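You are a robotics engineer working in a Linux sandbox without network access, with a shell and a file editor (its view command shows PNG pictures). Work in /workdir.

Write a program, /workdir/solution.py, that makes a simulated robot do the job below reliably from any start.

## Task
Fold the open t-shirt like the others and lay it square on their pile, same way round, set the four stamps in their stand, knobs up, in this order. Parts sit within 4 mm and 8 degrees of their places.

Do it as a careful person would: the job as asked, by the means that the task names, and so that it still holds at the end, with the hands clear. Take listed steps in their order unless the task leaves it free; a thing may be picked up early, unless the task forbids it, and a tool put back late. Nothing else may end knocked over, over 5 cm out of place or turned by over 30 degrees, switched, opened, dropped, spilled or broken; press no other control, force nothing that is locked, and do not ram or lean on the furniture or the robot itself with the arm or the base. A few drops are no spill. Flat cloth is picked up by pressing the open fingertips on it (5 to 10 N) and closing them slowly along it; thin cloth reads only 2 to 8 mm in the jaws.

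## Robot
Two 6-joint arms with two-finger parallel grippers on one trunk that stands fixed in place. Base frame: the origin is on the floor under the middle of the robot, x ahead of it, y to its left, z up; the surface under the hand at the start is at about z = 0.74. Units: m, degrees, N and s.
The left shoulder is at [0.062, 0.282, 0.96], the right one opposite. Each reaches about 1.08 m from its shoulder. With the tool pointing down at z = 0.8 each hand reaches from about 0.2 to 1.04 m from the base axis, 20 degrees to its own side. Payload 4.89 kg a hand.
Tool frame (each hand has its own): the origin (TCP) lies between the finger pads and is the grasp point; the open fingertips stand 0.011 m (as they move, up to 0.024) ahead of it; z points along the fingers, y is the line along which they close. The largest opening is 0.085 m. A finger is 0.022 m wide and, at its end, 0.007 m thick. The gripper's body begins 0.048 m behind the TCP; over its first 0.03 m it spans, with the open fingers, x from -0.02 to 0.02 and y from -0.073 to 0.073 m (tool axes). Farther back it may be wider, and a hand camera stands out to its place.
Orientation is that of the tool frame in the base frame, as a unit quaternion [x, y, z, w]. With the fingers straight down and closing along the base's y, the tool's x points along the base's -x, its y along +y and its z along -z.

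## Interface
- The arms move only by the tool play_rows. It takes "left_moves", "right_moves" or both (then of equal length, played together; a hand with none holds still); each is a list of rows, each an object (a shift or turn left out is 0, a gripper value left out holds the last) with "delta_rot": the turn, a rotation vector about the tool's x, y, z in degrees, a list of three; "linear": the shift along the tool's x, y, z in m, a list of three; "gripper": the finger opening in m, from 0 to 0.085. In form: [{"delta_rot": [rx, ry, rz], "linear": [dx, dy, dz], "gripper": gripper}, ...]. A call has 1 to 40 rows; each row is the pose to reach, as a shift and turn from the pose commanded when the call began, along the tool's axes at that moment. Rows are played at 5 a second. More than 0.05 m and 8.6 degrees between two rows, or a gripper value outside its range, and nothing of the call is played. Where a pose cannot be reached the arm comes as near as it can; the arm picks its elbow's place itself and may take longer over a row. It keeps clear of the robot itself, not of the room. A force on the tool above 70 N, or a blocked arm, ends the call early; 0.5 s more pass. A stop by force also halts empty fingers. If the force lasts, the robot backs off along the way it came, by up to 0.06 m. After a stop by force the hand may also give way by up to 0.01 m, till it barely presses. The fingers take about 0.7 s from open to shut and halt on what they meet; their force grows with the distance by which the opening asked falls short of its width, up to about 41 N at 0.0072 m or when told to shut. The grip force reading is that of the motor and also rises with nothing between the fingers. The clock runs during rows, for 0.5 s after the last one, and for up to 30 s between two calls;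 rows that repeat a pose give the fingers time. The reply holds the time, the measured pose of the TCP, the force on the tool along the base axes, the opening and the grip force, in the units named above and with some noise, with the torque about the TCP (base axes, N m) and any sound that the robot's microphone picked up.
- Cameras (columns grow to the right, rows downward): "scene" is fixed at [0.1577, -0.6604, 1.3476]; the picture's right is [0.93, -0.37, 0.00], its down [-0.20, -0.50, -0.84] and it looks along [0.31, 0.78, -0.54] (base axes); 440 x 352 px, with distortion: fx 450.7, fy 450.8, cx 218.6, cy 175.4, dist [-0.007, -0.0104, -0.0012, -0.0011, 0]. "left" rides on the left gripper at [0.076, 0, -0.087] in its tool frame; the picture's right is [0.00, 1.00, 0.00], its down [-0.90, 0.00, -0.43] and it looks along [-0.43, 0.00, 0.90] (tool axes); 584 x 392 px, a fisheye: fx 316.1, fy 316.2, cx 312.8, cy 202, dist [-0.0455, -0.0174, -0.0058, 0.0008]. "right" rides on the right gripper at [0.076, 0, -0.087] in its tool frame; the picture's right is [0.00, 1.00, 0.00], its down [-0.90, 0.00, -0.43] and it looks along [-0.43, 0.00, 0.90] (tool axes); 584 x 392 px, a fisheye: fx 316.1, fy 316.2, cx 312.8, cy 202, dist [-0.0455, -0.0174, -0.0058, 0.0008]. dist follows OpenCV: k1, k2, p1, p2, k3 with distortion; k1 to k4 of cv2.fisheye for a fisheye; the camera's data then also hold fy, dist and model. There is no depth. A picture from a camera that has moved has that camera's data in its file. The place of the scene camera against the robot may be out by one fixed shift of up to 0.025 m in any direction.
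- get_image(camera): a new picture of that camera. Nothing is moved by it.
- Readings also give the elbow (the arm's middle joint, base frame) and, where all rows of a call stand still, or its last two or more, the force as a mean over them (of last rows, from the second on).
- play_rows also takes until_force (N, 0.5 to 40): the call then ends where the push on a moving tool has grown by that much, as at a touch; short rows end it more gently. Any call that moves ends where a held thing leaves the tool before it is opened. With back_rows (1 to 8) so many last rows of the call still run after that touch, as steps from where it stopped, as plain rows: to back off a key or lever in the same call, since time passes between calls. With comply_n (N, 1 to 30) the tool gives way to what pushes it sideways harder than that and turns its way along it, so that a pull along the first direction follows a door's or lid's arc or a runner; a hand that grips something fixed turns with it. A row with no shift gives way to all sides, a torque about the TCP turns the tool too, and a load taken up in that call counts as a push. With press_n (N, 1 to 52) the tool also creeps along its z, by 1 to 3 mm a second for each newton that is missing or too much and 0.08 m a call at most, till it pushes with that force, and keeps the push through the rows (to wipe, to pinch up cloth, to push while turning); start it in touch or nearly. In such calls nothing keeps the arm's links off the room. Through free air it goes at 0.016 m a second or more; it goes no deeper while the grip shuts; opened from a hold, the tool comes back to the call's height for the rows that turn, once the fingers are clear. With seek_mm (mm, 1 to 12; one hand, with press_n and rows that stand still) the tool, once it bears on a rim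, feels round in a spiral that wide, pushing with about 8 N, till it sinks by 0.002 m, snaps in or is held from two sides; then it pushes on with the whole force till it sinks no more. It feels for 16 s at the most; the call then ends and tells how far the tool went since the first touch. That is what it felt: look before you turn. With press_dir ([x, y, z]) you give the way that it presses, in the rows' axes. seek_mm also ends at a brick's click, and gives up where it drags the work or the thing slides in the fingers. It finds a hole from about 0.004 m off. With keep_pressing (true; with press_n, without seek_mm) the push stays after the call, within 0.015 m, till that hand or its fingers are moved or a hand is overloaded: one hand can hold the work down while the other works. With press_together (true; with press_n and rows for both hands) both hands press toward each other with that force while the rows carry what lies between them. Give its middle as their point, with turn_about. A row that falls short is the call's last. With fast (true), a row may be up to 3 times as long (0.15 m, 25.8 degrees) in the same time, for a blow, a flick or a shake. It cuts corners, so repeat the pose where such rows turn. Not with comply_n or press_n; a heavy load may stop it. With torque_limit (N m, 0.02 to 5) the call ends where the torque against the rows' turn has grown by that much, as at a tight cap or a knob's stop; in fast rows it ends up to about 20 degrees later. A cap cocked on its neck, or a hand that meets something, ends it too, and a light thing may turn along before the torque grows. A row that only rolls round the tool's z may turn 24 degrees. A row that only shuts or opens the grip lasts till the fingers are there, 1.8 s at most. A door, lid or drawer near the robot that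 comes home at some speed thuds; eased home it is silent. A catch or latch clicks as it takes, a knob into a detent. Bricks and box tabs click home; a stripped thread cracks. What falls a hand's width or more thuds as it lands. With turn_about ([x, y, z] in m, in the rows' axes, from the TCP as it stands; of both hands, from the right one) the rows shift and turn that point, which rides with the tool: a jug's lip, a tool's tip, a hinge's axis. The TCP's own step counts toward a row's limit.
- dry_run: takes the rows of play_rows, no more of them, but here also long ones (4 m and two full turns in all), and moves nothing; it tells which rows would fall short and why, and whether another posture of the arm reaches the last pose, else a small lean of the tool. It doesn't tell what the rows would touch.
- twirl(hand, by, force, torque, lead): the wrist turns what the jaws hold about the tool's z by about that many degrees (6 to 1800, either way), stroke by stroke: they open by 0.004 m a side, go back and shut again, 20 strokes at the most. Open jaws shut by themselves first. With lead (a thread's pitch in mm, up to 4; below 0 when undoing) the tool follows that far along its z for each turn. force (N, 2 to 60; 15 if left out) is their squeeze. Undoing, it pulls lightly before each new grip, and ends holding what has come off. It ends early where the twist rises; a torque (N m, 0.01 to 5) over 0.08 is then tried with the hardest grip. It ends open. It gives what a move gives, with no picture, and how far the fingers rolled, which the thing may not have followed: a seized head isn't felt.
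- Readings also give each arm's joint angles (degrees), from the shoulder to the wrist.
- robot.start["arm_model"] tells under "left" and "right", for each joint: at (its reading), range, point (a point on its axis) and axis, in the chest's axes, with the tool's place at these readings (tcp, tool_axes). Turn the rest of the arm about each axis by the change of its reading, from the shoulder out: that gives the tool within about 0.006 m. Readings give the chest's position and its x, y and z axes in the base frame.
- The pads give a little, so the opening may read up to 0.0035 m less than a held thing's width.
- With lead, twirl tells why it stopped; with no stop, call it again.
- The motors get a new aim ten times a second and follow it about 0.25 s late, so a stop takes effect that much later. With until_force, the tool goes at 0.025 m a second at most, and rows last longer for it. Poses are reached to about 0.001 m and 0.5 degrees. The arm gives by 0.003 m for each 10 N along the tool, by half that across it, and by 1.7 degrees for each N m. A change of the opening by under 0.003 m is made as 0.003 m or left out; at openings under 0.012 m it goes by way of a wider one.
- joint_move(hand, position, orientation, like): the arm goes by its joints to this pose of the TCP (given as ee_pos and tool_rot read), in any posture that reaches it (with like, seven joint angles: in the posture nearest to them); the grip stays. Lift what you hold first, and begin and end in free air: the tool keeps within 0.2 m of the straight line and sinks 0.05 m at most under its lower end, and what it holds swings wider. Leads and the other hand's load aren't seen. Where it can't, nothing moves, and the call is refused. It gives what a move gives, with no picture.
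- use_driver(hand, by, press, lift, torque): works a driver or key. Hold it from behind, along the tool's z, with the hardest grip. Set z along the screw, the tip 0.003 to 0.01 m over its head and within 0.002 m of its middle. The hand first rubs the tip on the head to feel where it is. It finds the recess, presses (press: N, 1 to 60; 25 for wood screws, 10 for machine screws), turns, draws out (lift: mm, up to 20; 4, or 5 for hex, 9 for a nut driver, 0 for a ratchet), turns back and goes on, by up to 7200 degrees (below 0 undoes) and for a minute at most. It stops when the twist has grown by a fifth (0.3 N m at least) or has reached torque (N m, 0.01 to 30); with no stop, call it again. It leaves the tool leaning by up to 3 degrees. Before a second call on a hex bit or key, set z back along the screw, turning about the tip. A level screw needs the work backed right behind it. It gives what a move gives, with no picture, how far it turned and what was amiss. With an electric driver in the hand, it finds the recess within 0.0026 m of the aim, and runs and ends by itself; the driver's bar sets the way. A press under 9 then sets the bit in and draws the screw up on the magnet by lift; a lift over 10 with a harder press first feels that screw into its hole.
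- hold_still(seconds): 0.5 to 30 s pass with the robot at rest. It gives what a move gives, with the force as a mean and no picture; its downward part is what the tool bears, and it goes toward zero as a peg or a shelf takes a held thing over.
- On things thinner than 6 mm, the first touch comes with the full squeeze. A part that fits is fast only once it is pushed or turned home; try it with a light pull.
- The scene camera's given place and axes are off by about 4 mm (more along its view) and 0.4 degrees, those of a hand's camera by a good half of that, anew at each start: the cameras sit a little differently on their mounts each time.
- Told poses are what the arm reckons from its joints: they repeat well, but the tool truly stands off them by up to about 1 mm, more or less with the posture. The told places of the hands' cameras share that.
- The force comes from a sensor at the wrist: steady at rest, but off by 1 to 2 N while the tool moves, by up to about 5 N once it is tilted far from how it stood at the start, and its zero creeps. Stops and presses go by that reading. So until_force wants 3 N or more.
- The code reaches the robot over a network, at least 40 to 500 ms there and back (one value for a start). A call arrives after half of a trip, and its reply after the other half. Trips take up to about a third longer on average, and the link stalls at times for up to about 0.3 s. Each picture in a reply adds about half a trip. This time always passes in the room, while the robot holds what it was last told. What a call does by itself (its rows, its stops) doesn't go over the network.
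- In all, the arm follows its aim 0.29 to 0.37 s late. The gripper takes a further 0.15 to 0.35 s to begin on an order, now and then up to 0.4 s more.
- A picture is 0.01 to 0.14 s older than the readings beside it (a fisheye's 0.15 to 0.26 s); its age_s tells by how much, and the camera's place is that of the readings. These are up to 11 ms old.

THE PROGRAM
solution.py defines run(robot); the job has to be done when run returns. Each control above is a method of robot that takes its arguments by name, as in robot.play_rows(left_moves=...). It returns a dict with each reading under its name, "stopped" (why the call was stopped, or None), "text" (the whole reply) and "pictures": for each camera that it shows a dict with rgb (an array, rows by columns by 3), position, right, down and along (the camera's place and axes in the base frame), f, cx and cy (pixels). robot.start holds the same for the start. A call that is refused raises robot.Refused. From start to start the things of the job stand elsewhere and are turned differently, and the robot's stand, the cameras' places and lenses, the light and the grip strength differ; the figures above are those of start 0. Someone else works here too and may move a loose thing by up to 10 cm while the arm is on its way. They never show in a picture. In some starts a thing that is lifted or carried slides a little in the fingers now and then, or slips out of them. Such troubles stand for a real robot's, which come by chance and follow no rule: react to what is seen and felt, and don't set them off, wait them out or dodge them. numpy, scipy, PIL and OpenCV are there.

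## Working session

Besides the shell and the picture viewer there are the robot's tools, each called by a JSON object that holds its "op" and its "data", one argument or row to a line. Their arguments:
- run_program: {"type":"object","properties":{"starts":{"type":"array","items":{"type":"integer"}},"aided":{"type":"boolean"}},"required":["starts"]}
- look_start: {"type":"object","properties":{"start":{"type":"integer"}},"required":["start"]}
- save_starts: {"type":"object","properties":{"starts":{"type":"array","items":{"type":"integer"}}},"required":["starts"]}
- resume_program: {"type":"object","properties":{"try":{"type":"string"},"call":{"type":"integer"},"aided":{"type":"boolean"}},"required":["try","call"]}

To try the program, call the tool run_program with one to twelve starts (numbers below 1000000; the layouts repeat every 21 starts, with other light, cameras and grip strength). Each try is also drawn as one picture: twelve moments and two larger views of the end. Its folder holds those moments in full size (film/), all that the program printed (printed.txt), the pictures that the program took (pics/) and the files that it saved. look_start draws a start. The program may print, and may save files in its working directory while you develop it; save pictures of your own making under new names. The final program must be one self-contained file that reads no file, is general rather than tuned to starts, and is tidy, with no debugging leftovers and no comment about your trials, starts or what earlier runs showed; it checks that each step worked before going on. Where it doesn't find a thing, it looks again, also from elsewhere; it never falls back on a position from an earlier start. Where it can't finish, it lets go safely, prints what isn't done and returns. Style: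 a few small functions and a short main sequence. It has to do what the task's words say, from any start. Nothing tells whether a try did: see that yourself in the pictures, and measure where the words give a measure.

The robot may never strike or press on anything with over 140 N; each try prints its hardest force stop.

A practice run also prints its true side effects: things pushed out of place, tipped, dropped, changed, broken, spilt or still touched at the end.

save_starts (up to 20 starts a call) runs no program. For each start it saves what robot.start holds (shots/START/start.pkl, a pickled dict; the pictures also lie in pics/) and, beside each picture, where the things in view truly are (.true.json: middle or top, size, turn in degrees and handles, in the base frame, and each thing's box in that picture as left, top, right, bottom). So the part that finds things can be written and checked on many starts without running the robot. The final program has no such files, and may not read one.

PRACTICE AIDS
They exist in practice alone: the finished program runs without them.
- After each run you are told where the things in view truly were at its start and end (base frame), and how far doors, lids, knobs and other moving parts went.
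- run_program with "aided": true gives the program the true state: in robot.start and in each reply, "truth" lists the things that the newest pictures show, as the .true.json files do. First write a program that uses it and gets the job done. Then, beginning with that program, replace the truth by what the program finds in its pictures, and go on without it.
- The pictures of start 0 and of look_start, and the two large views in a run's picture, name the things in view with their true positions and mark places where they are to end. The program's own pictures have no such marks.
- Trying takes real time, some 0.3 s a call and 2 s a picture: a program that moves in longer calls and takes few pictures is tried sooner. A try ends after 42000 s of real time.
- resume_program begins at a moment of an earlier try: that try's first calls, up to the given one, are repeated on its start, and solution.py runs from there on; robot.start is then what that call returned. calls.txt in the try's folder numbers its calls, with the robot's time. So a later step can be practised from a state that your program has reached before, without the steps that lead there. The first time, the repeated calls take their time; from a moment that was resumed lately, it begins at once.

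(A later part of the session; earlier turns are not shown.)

{"op": "run_program", "data": {
  "starts": [231,232,233,234,235,236,237,238,239,240,241,251]
}}

```text
start 231: the program ran to its end; ended at 428 s after 343 calls; force stops 0; side effects: none; picture: runs/059_start231/film.png
truly, at the start (base frame, m): blue t-shirt middle [0.506, -0.25, 0.742], its own corners (two of the hem, then the upper outer ends) [[0.283, -0.428, 0.742], [0.266, -0.096, 0.742], [0.608, 0.008, 0.743], [0.634, -0.496, 0.743]], the middle of its top edge [0.709, -0.239, 0.742], 100% lying open; round stamp middle [0.33, 0.109, 0.763], turned 72.0 degrees; round stamp middle [0.319, 0.242, 0.763], turned 2.0 degrees; round stamp middle [0.407, -0.052, 0.763], turned -17.0 degrees; round stamp middle [0.457, 0.216, 0.763], turned 17.0 degrees; stamp stand middle [0.565, 0.15, 0.749], turned -90.0 degrees; kit case middle [0.855, 0.11, 0.757], turned 90.0 degrees; napkin middle [0.88, -0.26, 0.741], its own corners [[1.044, -0.128, 0.741], [0.748, -0.097, 0.742], [0.722, -0.392, 0.741], [1.008, -0.422, 0.741]], 99% lying open
truly, at the end (base frame, m): blue t-shirt middle [0.477, -0.595, 0.795], its own corners (two of the hem, then the upper outer ends) [[0.444, -0.549, 0.792], [0.426, -0.602, 0.793], [0.487, -0.62, 0.787], [0.495, -0.662, 0.784]], the middle of its top edge [0.591, -0.604, 0.776], 22% lying open; round stamp middle [0.565, 0.178, 0.769], turned 95.0 degrees; round stamp middle [0.565, 0.234, 0.769], turned 16.0 degrees; round stamp middle [0.566, 0.066, 0.769], turned 2.0 degrees; round stamp middle [0.565, 0.121, 0.769], turned 14.0 degrees; folded blue t-shirt middle [0.465, -0.621, 0.771], turned -98.0 degrees; folded blue t-shirt middle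 [0.464, -0.624, 0.75], turned -100.0 degrees; hexagonal resist block middle [0.75, -0.545, 0.758], turned 107.0 degrees

start 232: the program ran to its end; ended at 428 s after 303 calls; force stops 0; side effects: none; picture: runs/059_start232/film.png
truly, at the start (base frame, m): blue t-shirt middle [0.744, 0.2, 0.742], its own corners (two of the hem, then the upper outer ends) [[0.966, 0.378, 0.742], [0.984, 0.046, 0.742], [0.642, -0.058, 0.743], [0.616, 0.446, 0.743]], the middle of its top edge [0.541, 0.189, 0.742], 100% lying open; round stamp middle [0.914, -0.312, 0.763], turned 148.0 degrees; round stamp middle [0.873, -0.218, 0.763], turned 143.0 degrees; round stamp middle [0.855, -0.135, 0.763], turned 81.0 degrees; round stamp middle [0.78, -0.216, 0.763], turned -12.0 degrees; stamp stand middle [0.685, -0.2, 0.749], turned 90.0 degrees; kit case middle [0.395, -0.16, 0.757], turned -90.0 degrees; napkin middle [0.37, 0.21, 0.741], its own corners [[0.206, 0.077, 0.741], [0.502, 0.047, 0.742], [0.528, 0.342, 0.741], [0.242, 0.372, 0.741]], 99% lying open; hexagonal resist block middle [0.5, 0.495, 0.758], turned -73.0 degrees
truly, at the end (base frame, m): blue t-shirt middle [0.757, 0.644, 0.793], its own corners (two of the hem, then the upper outer ends) [[0.821, 0.62, 0.795], [0.794, 0.67, 0.79], [0.749, 0.597, 0.796], [0.695, 0.693, 0.783]], the middle of its top edge [0.648, 0.593, 0.783], 27% lying open; round stamp middle [0.686, -0.117, 0.769], turned 166.0 degrees; round stamp middle [0.686, -0.228, 0.769], turned 147.0 degrees; round stamp middle [0.686, -0.284, 0.769], turned 73.0 degrees; round stamp middle [0.685, -0.173, 0.769], turned -6.0 degrees; blue indigo pot middle [0.425, 0.495, 0.766], turned -90.0 degrees; red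 madder pot middle [0.387, 0.575, 0.766], turned -90.0 degrees; square resist block middle [0.462, 0.575, 0.758], turned -73.0 degrees; hexagonal resist block middle [0.5, 0.495, 0.758], turned -73.0 degrees; triangular resist block middle [0.356, 0.497, 0.758], turned -73.0 degrees; purple logwood pot middle [0.312, 0.575, 0.766], turned -90.0 degrees; yellow weld pot middle [0.275, 0.495, 0.766], turned -90.0 degrees; folded blue t-shirt middle [0.746, 0.638, 0.771], turned 108.0 degrees; folded blue t-shirt middle [0.747, 0.631, 0.75], turned 105.0 degrees

start 233: the program ran to its end; ended at 408 s after 313 calls; force stops 0; side effects: none; picture: runs/059_start233/film.png
truly, at the start (base frame, m): blue t-shirt middle [0.744, 0.15, 0.742], its own corners (two of the hem, then the upper outer ends) [[0.966, 0.328, 0.742], [0.984, -0.004, 0.742], [0.642, -0.108, 0.743], [0.616, 0.396, 0.743]], the middle of its top edge [0.541, 0.139, 0.742], 100% lying open; round stamp middle [0.922, -0.083, 0.763], turned -154.0 degrees; round stamp middle [0.78, -0.139, 0.763], turned 20.0 degrees; round stamp middle [0.857, -0.17, 0.763], turned -144.0 degrees; round stamp middle [0.873, -0.365, 0.763], turned 126.0 degrees; napkin middle [0.37, 0.16, 0.741], its own corners [[0.206, 0.027, 0.741], [0.502, -0.003, 0.742], [0.528, 0.292, 0.741], [0.242, 0.322, 0.741]], 99% lying open; kit case middle [0.395, -0.21, 0.757], turned -90.0 degrees; stamp stand middle [0.685, -0.25, 0.749], turned 90.0 degrees; hexagonal resist block middle [0.5, 0.445, 0.758], turned -73.0 degrees; blue indigo pot middle [0.425, 0.445, 0.766], turned -90.0 degrees; triangular resist block middle [0.356, 0.447, 0.758], turned -73.0 degrees; square resist block middle [0.462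, 0.525, 0.758], turned -73.0 degrees
truly, at the end (base frame, m): blue t-shirt middle [0.748, 0.527, 0.794], its own corners (two of the hem, then the upper outer ends) [[0.785, 0.472, 0.791], [0.801, 0.534, 0.79], [0.72, 0.494, 0.79], [0.718, 0.582, 0.782]], the middle of its top edge [0.632, 0.542, 0.783], 26% lying open; round stamp middle [0.685, -0.223, 0.769], turned -158.0 degrees; round stamp middle [0.686, -0.278, 0.769], turned 11.0 degrees; round stamp middle [0.686, -0.334, 0.769], turned -153.0 degrees; round stamp middle [0.685, -0.166, 0.769], turned 144.0 degrees; red madder pot middle [0.387, 0.525, 0.766], turned -90.0 degrees; square resist block middle [0.462, 0.525, 0.758], turned -73.0 degrees; blue indigo pot middle [0.425, 0.445, 0.766], turned -90.0 degrees; purple logwood pot middle [0.312, 0.525, 0.766], turned -90.0 degrees; hexagonal resist block middle [0.5, 0.445, 0.758], turned -73.0 degrees; triangular resist block middle [0.356, 0.447, 0.758], turned -73.0 degrees; yellow weld pot middle [0.275, 0.445, 0.766], turned -90.0 degrees; folded blue t-shirt middle [0.739, 0.531, 0.771], turned 77.0 degrees; folded blue t-shirt middle [0.741, 0.53, 0.75], turned 75.0 degrees; kit case middle [0.395, -0.21, 0.757], turned -90.0 degrees

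start 234: the program ran to its end; ended at 411 s after 346 calls; force stops 0; side effects: none; picture: runs/059_start234/film.png
truly, at the start (base frame, m): blue t-shirt middle [0.744, 0.25, 0.742], its own corners (two of the hem, then the upper outer ends) [[0.966, 0.428, 0.742], [0.984, 0.096, 0.742], [0.642, -0.008, 0.743], [0.616, 0.496, 0.743]], the middle of its top edge [0.541, 0.239, 0.742], 100% lying open; round stamp middle [0.789, 0.005, 0.763], turned -69.0 degrees; round stamp middle [0.901, -0.16, 0.763], turned -62.0 degrees; round stamp middle [0.863, 0.042, 0.763], turned -89.0 degrees; round stamp middle [0.83, -0.077, 0.763], turned 30.0 degrees; stamp stand middle [0.685, -0.15, 0.749], turned 90.0 degrees; napkin middle [0.37, 0.26, 0.741], its own corners [[0.206, 0.127, 0.741], [0.502, 0.097, 0.742], [0.528, 0.392, 0.741], [0.242, 0.422, 0.741]], 99% lying open; hexagonal resist block middle [0.5, 0.545, 0.758], turned -73.0 degrees; blue indigo pot middle [0.425, 0.545, 0.766], turned -90.0 degrees; kit case middle [0.395, -0.11, 0.757], turned -90.0 degrees; triangular resist block middle [0.356, 0.547, 0.758], turned -73.0 degrees
truly, at the end (base frame, m): blue t-shirt middle [0.798, 0.683, 0.793], its own corners (two of the hem, then the upper outer ends) [[0.853, 0.639, 0.79], [0.838, 0.715, 0.783], [0.784, 0.641, 0.794], [0.762, 0.707, 0.782]], the middle of its top edge [0.679, 0.653, 0.782], 29% lying open; round stamp middle [0.684, -0.123, 0.769], turned -74.0 degrees; round stamp middle [0.682, -0.178, 0.769], turned -60.0 degrees; round stamp middle [0.683, -0.067, 0.769], turned -89.0 degrees; round stamp middle [0.682, -0.235, 0.769], turned 23.0 degrees; blue indigo pot middle [0.425, 0.545, 0.766],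 turned -90.0 degrees; hexagonal resist block middle [0.5, 0.545, 0.758], turned -73.0 degrees; red madder pot middle [0.387, 0.625, 0.766], turned -90.0 degrees; square resist block middle [0.462, 0.625, 0.758], turned -73.0 degrees; triangular resist block middle [0.356, 0.547, 0.758], turned -73.0 degrees; purple logwood pot middle [0.312, 0.625, 0.766], turned -90.0 degrees; yellow weld pot middle [0.275, 0.545, 0.766], turned -90.0 degrees; napkin middle [0.37, 0.26, 0.741], its own corners [[0.206, 0.127, 0.741], [0.502, 0.097, 0.742], [0.528, 0.392, 0.741], [0.242, 0.422, 0.741]], 99% lying open

start 235: the program ran to its end; ended at 355 s after 328 calls; force stops 0; side effects: none; picture: runs/059_start235/film.png
truly, at the start (base frame, m): blue t-shirt middle [0.744, 0.1, 0.742], its own corners (two of the hem, then the upper outer ends) [[0.966, 0.278, 0.742], [0.984, -0.054, 0.742], [0.642, -0.158, 0.743], [0.616, 0.346, 0.743]], the middle of its top edge [0.541, 0.089, 0.742], 100% lying open; round stamp middle [0.825, -0.194, 0.763], turned -135.0 degrees; round stamp middle [0.903, -0.417, 0.763], turned 20.0 degrees; round stamp middle [0.921, -0.295, 0.763], turned 89.0 degrees; round stamp middle [0.758, -0.325, 0.763], turned 95.0 degrees; stamp stand middle [0.685, -0.3, 0.749], turned 90.0 degrees; kit case middle [0.395, -0.26, 0.757], turned -90.0 degrees; napkin middle [0.37, 0.11, 0.741], its own corners [[0.206, -0.023, 0.741], [0.502, -0.053, 0.742], [0.528, 0.242, 0.741], [0.242, 0.272, 0.741]], 99% lying open
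truly, at the end (base frame, m): blue t-shirt middle [0.781, 0.499, 0.794], its own corners (two of the hem, then the upper outer ends) [[0.824, 0.454, 0.791], [0.829, 0.502, 0.791], [0.76, 0.445, 0.793], [0.72, 0.554, 0.783]], the middle of its top edge [0.673, 0.458, 0.783], 25% lying open; round stamp middle [0.684, -0.329, 0.769], turned -143.0 degrees; round stamp middle [0.686, -0.216, 0.769], turned 38.0 degrees; round stamp middle [0.685, -0.385, 0.769], turned 88.0 degrees; round stamp middle [0.686, -0.272, 0.769], turned 100.0 degrees; red madder pot middle [0.387, 0.475, 0.766], turned -90.0 degrees; square resist block middle [0.462, 0.475, 0.758], turned -73.0 degrees; purple logwood pot middle [0.312, 0.475, 0.766], turned -90.0 degrees; blue indigo pot middle [0.425, 0.395, 0.766], turned -90.0 degrees; hexagonal resist block middle [0.5, 0.395, 0.758], turned -73.0 degrees; triangular resist block middle [0.356, 0.397, 0.758], turned -73.0 degrees; yellow weld pot middle [0.275, 0.395, 0.766], turned -90.0 degrees; kit case middle [0.395, -0.26, 0.757], turned -90.0 degrees; folded blue t-shirt middle [0.771, 0.498, 0.771], turned 106.0 degrees; folded blue t-shirt middle [0.772, 0.49, 0.75], turned 104.0 degrees

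start 236: the program ran to its end; ended at 360 s after 343 calls; force stops 0; side effects: none; picture: runs/059_start236/film.png
truly, at the start (base frame, m): blue t-shirt middle [0.744, 0.2, 0.742], its own corners (two of the hem, then the upper outer ends) [[0.966, 0.378, 0.742], [0.984, 0.046, 0.742], [0.642, -0.058, 0.743], [0.616, 0.446, 0.743]], the middle of its top edge [0.541, 0.189, 0.742], 100% lying open; round stamp middle [0.837, -0.062, 0.763], turned 48.0 degrees; round stamp middle [0.89, -0.214, 0.763], turned 178.0 degrees; round stamp middle [0.901, -0.299, 0.763], turned -14.0 degrees; round stamp middle [0.958, -0.092, 0.763], turned -167.0 degrees; stamp stand middle [0.685, -0.2, 0.749], turned 90.0 degrees; kit case middle [0.395, -0.16, 0.757], turned -90.0 degrees; napkin middle [0.37, 0.21, 0.741], its own corners [[0.206, 0.077, 0.741], [0.502, 0.047, 0.742], [0.528, 0.342, 0.741], [0.242, 0.372, 0.741]], 99% lying open
truly, at the end (base frame, m): blue t-shirt middle [0.786, 0.589, 0.792], its own corners (two of the hem, then the upper outer ends) [[0.819, 0.526, 0.791], [0.842, 0.596, 0.785], [0.749, 0.554, 0.79], [0.768, 0.639, 0.783]], the middle of its top edge [0.667, 0.617, 0.783], 29% lying open; round stamp middle [0.685, -0.285, 0.769], turned 36.0 degrees; round stamp middle [0.684, -0.228, 0.769], turned -178.0 degrees; round stamp middle [0.684, -0.116, 0.769], turned 4.0 degrees; round stamp middle [0.684, -0.173, 0.769], turned -166.0 degrees; blue indigo pot middle [0.425, 0.495, 0.766], turned -90.0 degrees; red madder pot middle [0.387, 0.575, 0.766], turned -90.0 degrees; square resist block middle [0.462, 0.575, 0.758], turned -73.0 degrees; hexagonal resist block middle [0.5, 0.495, 0.758], turned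 -73.0 degrees; triangular resist block middle [0.356, 0.497, 0.758], turned -73.0 degrees; folded blue t-shirt middle [0.773, 0.59, 0.771], turned 75.0 degrees; folded blue t-shirt middle [0.775, 0.587, 0.75], turned 72.0 degrees

start 237: the program ran to its end; ended at 353 s after 317 calls; force stops 0; side effects: none; picture: runs/059_start237/film.png
truly, at the start (base frame, m): blue t-shirt middle [0.744, 0.1, 0.742], its own corners (two of the hem, then the upper outer ends) [[0.966, 0.278, 0.742], [0.984, -0.054, 0.742], [0.642, -0.158, 0.743], [0.616, 0.346, 0.743]], the middle of its top edge [0.541, 0.089, 0.742], 100% lying open; round stamp middle [0.941, -0.304, 0.763], turned -176.0 degrees; round stamp middle [0.824, -0.414, 0.763], turned 106.0 degrees; round stamp middle [0.765, -0.201, 0.763], turned 160.0 degrees; round stamp middle [0.82, -0.318, 0.763], turned -175.0 degrees; napkin middle [0.37, 0.11, 0.741], its own corners [[0.206, -0.023, 0.741], [0.502, -0.053, 0.742], [0.528, 0.242, 0.741], [0.242, 0.272, 0.741]], 99% lying open; stamp stand middle [0.685, -0.3, 0.749], turned 90.0 degrees; kit case middle [0.395, -0.26, 0.757], turned -90.0 degrees; hexagonal resist block middle [0.5, 0.395, 0.758], turned -73.0 degrees
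truly, at the end (base frame, m): blue t-shirt middle [0.81, 0.518, 0.794], its own corners (two of the hem, then the upper outer ends) [[0.849, 0.498, 0.795], [0.852, 0.526, 0.791], [0.797, 0.475, 0.786], [0.754, 0.559, 0.783]], the middle of its top edge [0.704, 0.459, 0.783], 27% lying open; round stamp middle [0.686, -0.329, 0.769], turned -177.0 degrees; round stamp middle [0.686, -0.217, 0.769], turned 118.0 degrees; round stamp middle [0.686, -0.273, 0.769], turned 153.0 degrees; round stamp middle [0.686, -0.383, 0.769], turned -180.0 degrees; red madder pot middle [0.387, 0.475, 0.766], turned -90.0 degrees; square resist block middle [0.462, 0.475, 0.758], turned -73.0 degrees; purple logwood pot middle [0.312, 0.475, 0.766], turned -90.0 degrees; blue indigo pot middle [0.425, 0.395, 0.766], turned -90.0 degrees; hexagonal resist block middle [0.5, 0.395, 0.758], turned -73.0 degrees; triangular resist block middle [0.356, 0.397, 0.758], turned -73.0 degrees; yellow weld pot middle [0.275, 0.395, 0.766], turned -90.0 degrees; kit case middle [0.395, -0.26, 0.757], turned -90.0 degrees

start 238: the program ran to its end; ended at 480 s after 371 calls; force stops 0; side effects: none; picture: runs/059_start238/film.png
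truly, at the start (base frame, m): blue t-shirt middle [0.744, 0.2, 0.742], its own corners (two of the hem, then the upper outer ends) [[0.966, 0.378, 0.742], [0.984, 0.046, 0.742], [0.642, -0.058, 0.743], [0.616, 0.446, 0.743]], the middle of its top edge [0.541, 0.189, 0.742], 100% lying open; round stamp middle [0.879, 0.003, 0.763], turned 155.0 degrees; round stamp middle [0.867, -0.178, 0.763], turned 124.0 degrees; round stamp middle [0.769, -0.037, 0.763], turned 165.0 degrees; round stamp middle [0.911, -0.27, 0.763], turned 143.0 degrees; stamp stand middle [0.685, -0.2, 0.749], turned 90.0 degrees; napkin middle [0.37, 0.21, 0.741], its own corners [[0.206, 0.077, 0.741], [0.502, 0.047, 0.742], [0.528, 0.342, 0.741], [0.242, 0.372, 0.741]], 99% lying open; kit case middle [0.395, -0.16, 0.757], turned -90.0 degrees; hexagonal resist block middle [0.5, 0.495, 0.758], turned -73.0 degrees
truly, at the end (base frame, m): blue t-shirt middle [0.819, 0.591, 0.793], its own corners (two of the hem, then the upper outer ends) [[0.865, 0.564, 0.791], [0.863, 0.623, 0.788], [0.811, 0.541, 0.792], [0.773, 0.63, 0.783]], the middle of its top edge [0.708, 0.543, 0.783], 27% lying open; round stamp middle [0.685, -0.118, 0.769], turned 153.0 degrees; round stamp middle [0.686, -0.286, 0.769], turned 120.0 degrees; round stamp middle [0.685, -0.229, 0.769], turned 153.0 degrees; round stamp middle [0.686, -0.174, 0.769], turned 157.0 degrees; blue indigo pot middle [0.425, 0.495, 0.766], turned -90.0 degrees; red madder pot middle [0.387, 0.575, 0.766], turned -90.0 degrees; square resist block middle [0.462, 0.575, 0.758], turned -73.0 degrees; hexagonal resist block middle [0.5, 0.495, 0.758], turned -73.0 degrees; triangular resist block middle [0.356, 0.497, 0.758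], turned -73.0 degrees; purple logwood pot middle [0.312, 0.575, 0.766], turned -90.0 degrees; yellow weld pot middle [0.275, 0.495, 0.766], turned -90.0 degrees

start 239: the program ran to its end; ended at 339 s after 299 calls; force stops 1, the hardest at 70 N; side effects: none; picture: runs/059_start239/film.png
truly, at the start (base frame, m): blue t-shirt middle [0.506, -0.25, 0.742], its own corners (two of the hem, then the upper outer ends) [[0.283, -0.428, 0.742], [0.266, -0.096, 0.742], [0.608, 0.008, 0.743], [0.634, -0.496, 0.743]], the middle of its top edge [0.709, -0.239, 0.742], 100% lying open; round stamp middle [0.372, 0.023, 0.763], turned 159.0 degrees; round stamp middle [0.34, 0.112, 0.763], turned -35.0 degrees; round stamp middle [0.453, 0.128, 0.763], turned 5.0 degrees; round stamp middle [0.429, 0.231, 0.763], turned -81.0 degrees; stamp stand middle [0.565, 0.15, 0.749], turned -90.0 degrees; napkin middle [0.88, -0.26, 0.741], its own corners [[1.044, -0.128, 0.741], [0.748, -0.097, 0.742], [0.722, -0.392, 0.741], [1.008, -0.422, 0.741]], 99% lying open
truly, at the end (base frame, m): blue t-shirt middle [0.422, -0.606, 0.792], its own corners (two of the hem, then the upper outer ends) [[0.367, -0.559, 0.791], [0.376, -0.619, 0.792], [0.449, -0.554, 0.787], [0.458, -0.646, 0.783]], the middle of its top edge [0.543, -0.59, 0.783], 29% lying open; round stamp middle [0.564, 0.065, 0.769], turned 176.0 degrees; round stamp middle [0.565, 0.177, 0.769], turned -13.0 degrees; round stamp middle [0.565, 0.121, 0.769], turned 11.0 degrees; round stamp middle [0.565, 0.234, 0.769], turned -74.0 degrees; folded blue t-shirt middle [0.437, -0.609, 0.771], turned -80.0 degrees; folded blue t-shirt middle [0.437, -0.6, 0.75], turned -83.0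 degrees; hexagonal resist block middle [0.75, -0.545, 0.758], turned 107.0 degrees

start 240: the program ran to its end; ended at 372 s after 329 calls; force stops 0; side effects: none; picture: runs/059_start240/film.png
truly, at the start (base frame, m): blue t-shirt middle [0.744, 0.25, 0.742], its own corners (two of the hem, then the upper outer ends) [[0.966, 0.428, 0.742], [0.984, 0.096, 0.742], [0.642, -0.008, 0.743], [0.616, 0.496, 0.743]], the middle of its top edge [0.541, 0.239, 0.742], 100% lying open; round stamp middle [0.874, 0.031, 0.763], turned -140.0 degrees; round stamp middle [0.849, -0.147, 0.763], turned 6.0 degrees; round stamp middle [0.84, -0.058, 0.763], turned 106.0 degrees; round stamp middle [0.955, -0.162, 0.763], turned -105.0 degrees; kit case middle [0.395, -0.11, 0.757], turned -90.0 degrees; stamp stand middle [0.685, -0.15, 0.749], turned 90.0 degrees; napkin middle [0.37, 0.26, 0.741], its own corners [[0.206, 0.127, 0.741], [0.502, 0.097, 0.742], [0.528, 0.392, 0.741], [0.242, 0.422, 0.741]], 99% lying open; hexagonal resist block middle [0.5, 0.545, 0.758], turned -73.0 degrees
truly, at the end (base frame, m): blue t-shirt middle [0.788, 0.661, 0.793], its own corners (two of the hem, then the upper outer ends) [[0.844, 0.632, 0.792], [0.839, 0.681, 0.789], [0.785, 0.615, 0.79], [0.755, 0.693, 0.782]], the middle of its top edge [0.667, 0.641, 0.783], 27% lying open; round stamp middle [0.685, -0.122, 0.769], turned -144.0 degrees; round stamp middle [0.686, -0.235, 0.769], turned 3.0 degrees; round stamp middle [0.686, -0.178, 0.769], turned 102.0 degrees; round stamp middle [0.686, -0.067, 0.769], turned -91.0 degrees; blue indigo pot middle [0.425, 0.545, 0.766], turned -90.0 degrees; hexagonal resist block middle [0.5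, 0.545, 0.758], turned -73.0 degrees; red madder pot middle [0.387, 0.625, 0.766], turned -90.0 degrees; square resist block middle [0.462, 0.625, 0.758], turned -73.0 degrees; triangular resist block middle [0.356, 0.547, 0.758], turned -73.0 degrees; purple logwood pot middle [0.312, 0.625, 0.766], turned -90.0 degrees; yellow weld pot middle [0.275, 0.545, 0.766], turned -90.0 degrees; napkin middle [0.37, 0.26, 0.741], its own corners [[0.206, 0.127, 0.741], [0.502, 0.097, 0.742], [0.528, 0.392, 0.741], [0.242, 0.422, 0.741]], 99% lying open; folded blue t-shirt middle [0.776, 0.655, 0.771], turned 98.0 degrees

start 241: the program ran to its end; ended at 422 s after 355 calls; force stops 0; side effects: none; picture: runs/059_start241/film.png
truly, at the start (base frame, m): blue t-shirt middle [0.744, 0.15, 0.742], its own corners (two of the hem, then the upper outer ends) [[0.966, 0.328, 0.742], [0.984, -0.004, 0.742], [0.642, -0.108, 0.743], [0.616, 0.396, 0.743]], the middle of its top edge [0.541, 0.139, 0.742], 100% lying open; round stamp middle [0.923, -0.159, 0.763], turned -152.0 degrees; round stamp middle [0.882, -0.236, 0.763], turned -1.0 degrees; round stamp middle [0.799, -0.254, 0.763], turned 110.0 degrees; round stamp middle [0.907, -0.369, 0.763], turned 155.0 degrees; kit case middle [0.395, -0.21, 0.757], turned -90.0 degrees; stamp stand middle [0.685, -0.25, 0.749], turned 90.0 degrees; napkin middle [0.37, 0.16, 0.741], its own corners [[0.206, 0.027, 0.741], [0.502, -0.003, 0.742], [0.528, 0.292, 0.741], [0.242, 0.322, 0.741]], 99% lying open
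truly, at the end (base frame, m): blue t-shirt middle [0.797, 0.586, 0.793], its own corners (two of the hem, then the upper outer ends) [[0.822, 0.525, 0.791], [0.847, 0.579, 0.787], [0.757, 0.549, 0.791], [0.777, 0.638, 0.783]], the middle of its top edge [0.679, 0.608, 0.783], 28% lying open; round stamp middle [0.685, -0.222, 0.769], turned -151.0 degrees; round stamp middle [0.686, -0.335, 0.769], turned -6.0 degrees; round stamp middle [0.686, -0.278, 0.769], turned 111.0 degrees; round stamp middle [0.686, -0.166, 0.769], turned 174.0 degrees; red madder pot middle [0.387, 0.525, 0.766], turned -90.0 degrees; square resist block middle [0.462, 0.525, 0.758], turned -73.0 degrees; blue indigo pot middle [0.425, 0.445, 0.766], turned -90.0 degrees; hexagonal resist block middle [0.5, 0.445, 0.758], turned -73.0 degrees; triangular resist block middle [0.356, 0.447, 0.758], turned -73.0 degrees; folded blue t-shirt middle [0.784, 0.588, 0.771], turned 74.0 degrees; kit case middle [0.395, -0.21, 0.757], turned -90.0 degrees

start 251: the program ran to its end; ended at 326 s after 298 calls; force stops 0; side effects: none; picture: runs/059_start251/film.png
truly, at the start (base frame, m): blue t-shirt middle [0.744, 0.2, 0.742], its own corners (two of the hem, then the upper outer ends) [[0.966, 0.378, 0.742], [0.984, 0.046, 0.742], [0.642, -0.058, 0.743], [0.616, 0.446, 0.743]], the middle of its top edge [0.541, 0.189, 0.742], 100% lying open; round stamp middle [0.79, -0.004, 0.763], turned 1.0 degrees; round stamp middle [0.815, -0.089, 0.763], turned -142.0 degrees; round stamp middle [0.795, -0.313, 0.763], turned 162.0 degrees; round stamp middle [0.892, -0.203, 0.763], turned 25.0 degrees; stamp stand middle [0.685, -0.2, 0.749], turned 90.0 degrees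; kit case middle [0.395, -0.16, 0.757], turned -90.0 degrees; napkin middle [0.37, 0.21, 0.741], its own corners [[0.206, 0.077, 0.741], [0.502, 0.047, 0.742], [0.528, 0.342, 0.741], [0.242, 0.372, 0.741]], 99% lying open; hexagonal resist block middle [0.5, 0.495, 0.758], turned -73.0 degrees
truly, at the end (base frame, m): blue t-shirt middle [0.759, 0.615, 0.793], its own corners (two of the hem, then the upper outer ends) [[0.804, 0.571, 0.791], [0.812, 0.629, 0.786], [0.731, 0.561, 0.789], [0.72, 0.665, 0.783]], the middle of its top edge [0.638, 0.604, 0.783], 28% lying open; round stamp middle [0.686, -0.117, 0.769], turned -2.0 degrees; round stamp middle [0.686, -0.228, 0.769], turned -149.0 degrees; round stamp middle [0.685, -0.172, 0.769], turned 175.0 degrees; round stamp middle [0.686, -0.284, 0.769], turned 22.0 degrees; blue indigo pot middle [0.425, 0.495, 0.766], turned -90.0 degrees; red madder pot middle [0.387, 0.575, 0.766], turned -90.0 degrees; square resist block middle [0.462, 0.575, 0.758], turned -73.0 degrees; hexagonal resist block middle [0.5, 0.495, 0.758], turned -73.0 degrees; triangular resist block middle [0.356, 0.497, 0.758], turned -73.0 degrees; purple logwood pot middle [0.312, 0.575, 0.766], turned -90.0 degrees; yellow weld pot middle [0.275, 0.495, 0.766], turned -90.0 degrees; folded blue t-shirt middle [0.746, 0.618, 0.771], turned 94.0 degrees; folded blue t-shirt middle [0.746, 0.613, 0.75], turned 92.0 degrees
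```

```bash
cd /workdir; cat runs/059_start*/printed.txt | head; python3 dev/fv.py 059 231 232 233 234 235 236; cp out/m.png out/m1.png; python3 dev/fv.py 059 237 238 239 240 241 251; cp out/m.png out/m2.png; grep -n -i "stop\|force" runs/059_start239/calls.txt | head -20; head -5 runs/059_start239/calls.txt
```

```text
231 looks 4 u -104..123 v -87..102 
232 looks 3 u -111..119 v -87..94 
233 looks 3 u -108..118 v -85..93 
234 looks 3 u -101..128 v -94..103 print v -3 turn +0.3
235 looks 3 u -104..116 v -86..92 
236 looks 3 u -107..120 v -101..92 print v -2 turn +0.1
237 looks 3 u -112..115 v -102..88 print v -8 turn +0.1
238 looks 3 u -109..122 v -95..90 print v -2 turn +0.1
239 looks 3 u -115..115 v -92..101 print v +4 turn -1.1
240 looks 3 u -112..123 v -98..90 print v -10 turn +3.8
241 looks 3 u -107..116 v -97..96 print v +2 turn +3.0
251 looks 3 u -106..120 v -90..93 print v +2 turn +0.8
1 4.8 s play_rows
2 4.9 s dry_run
3 6.8 s play_rows
4 7.7 s play_rows
5 7.8 s get_image
```

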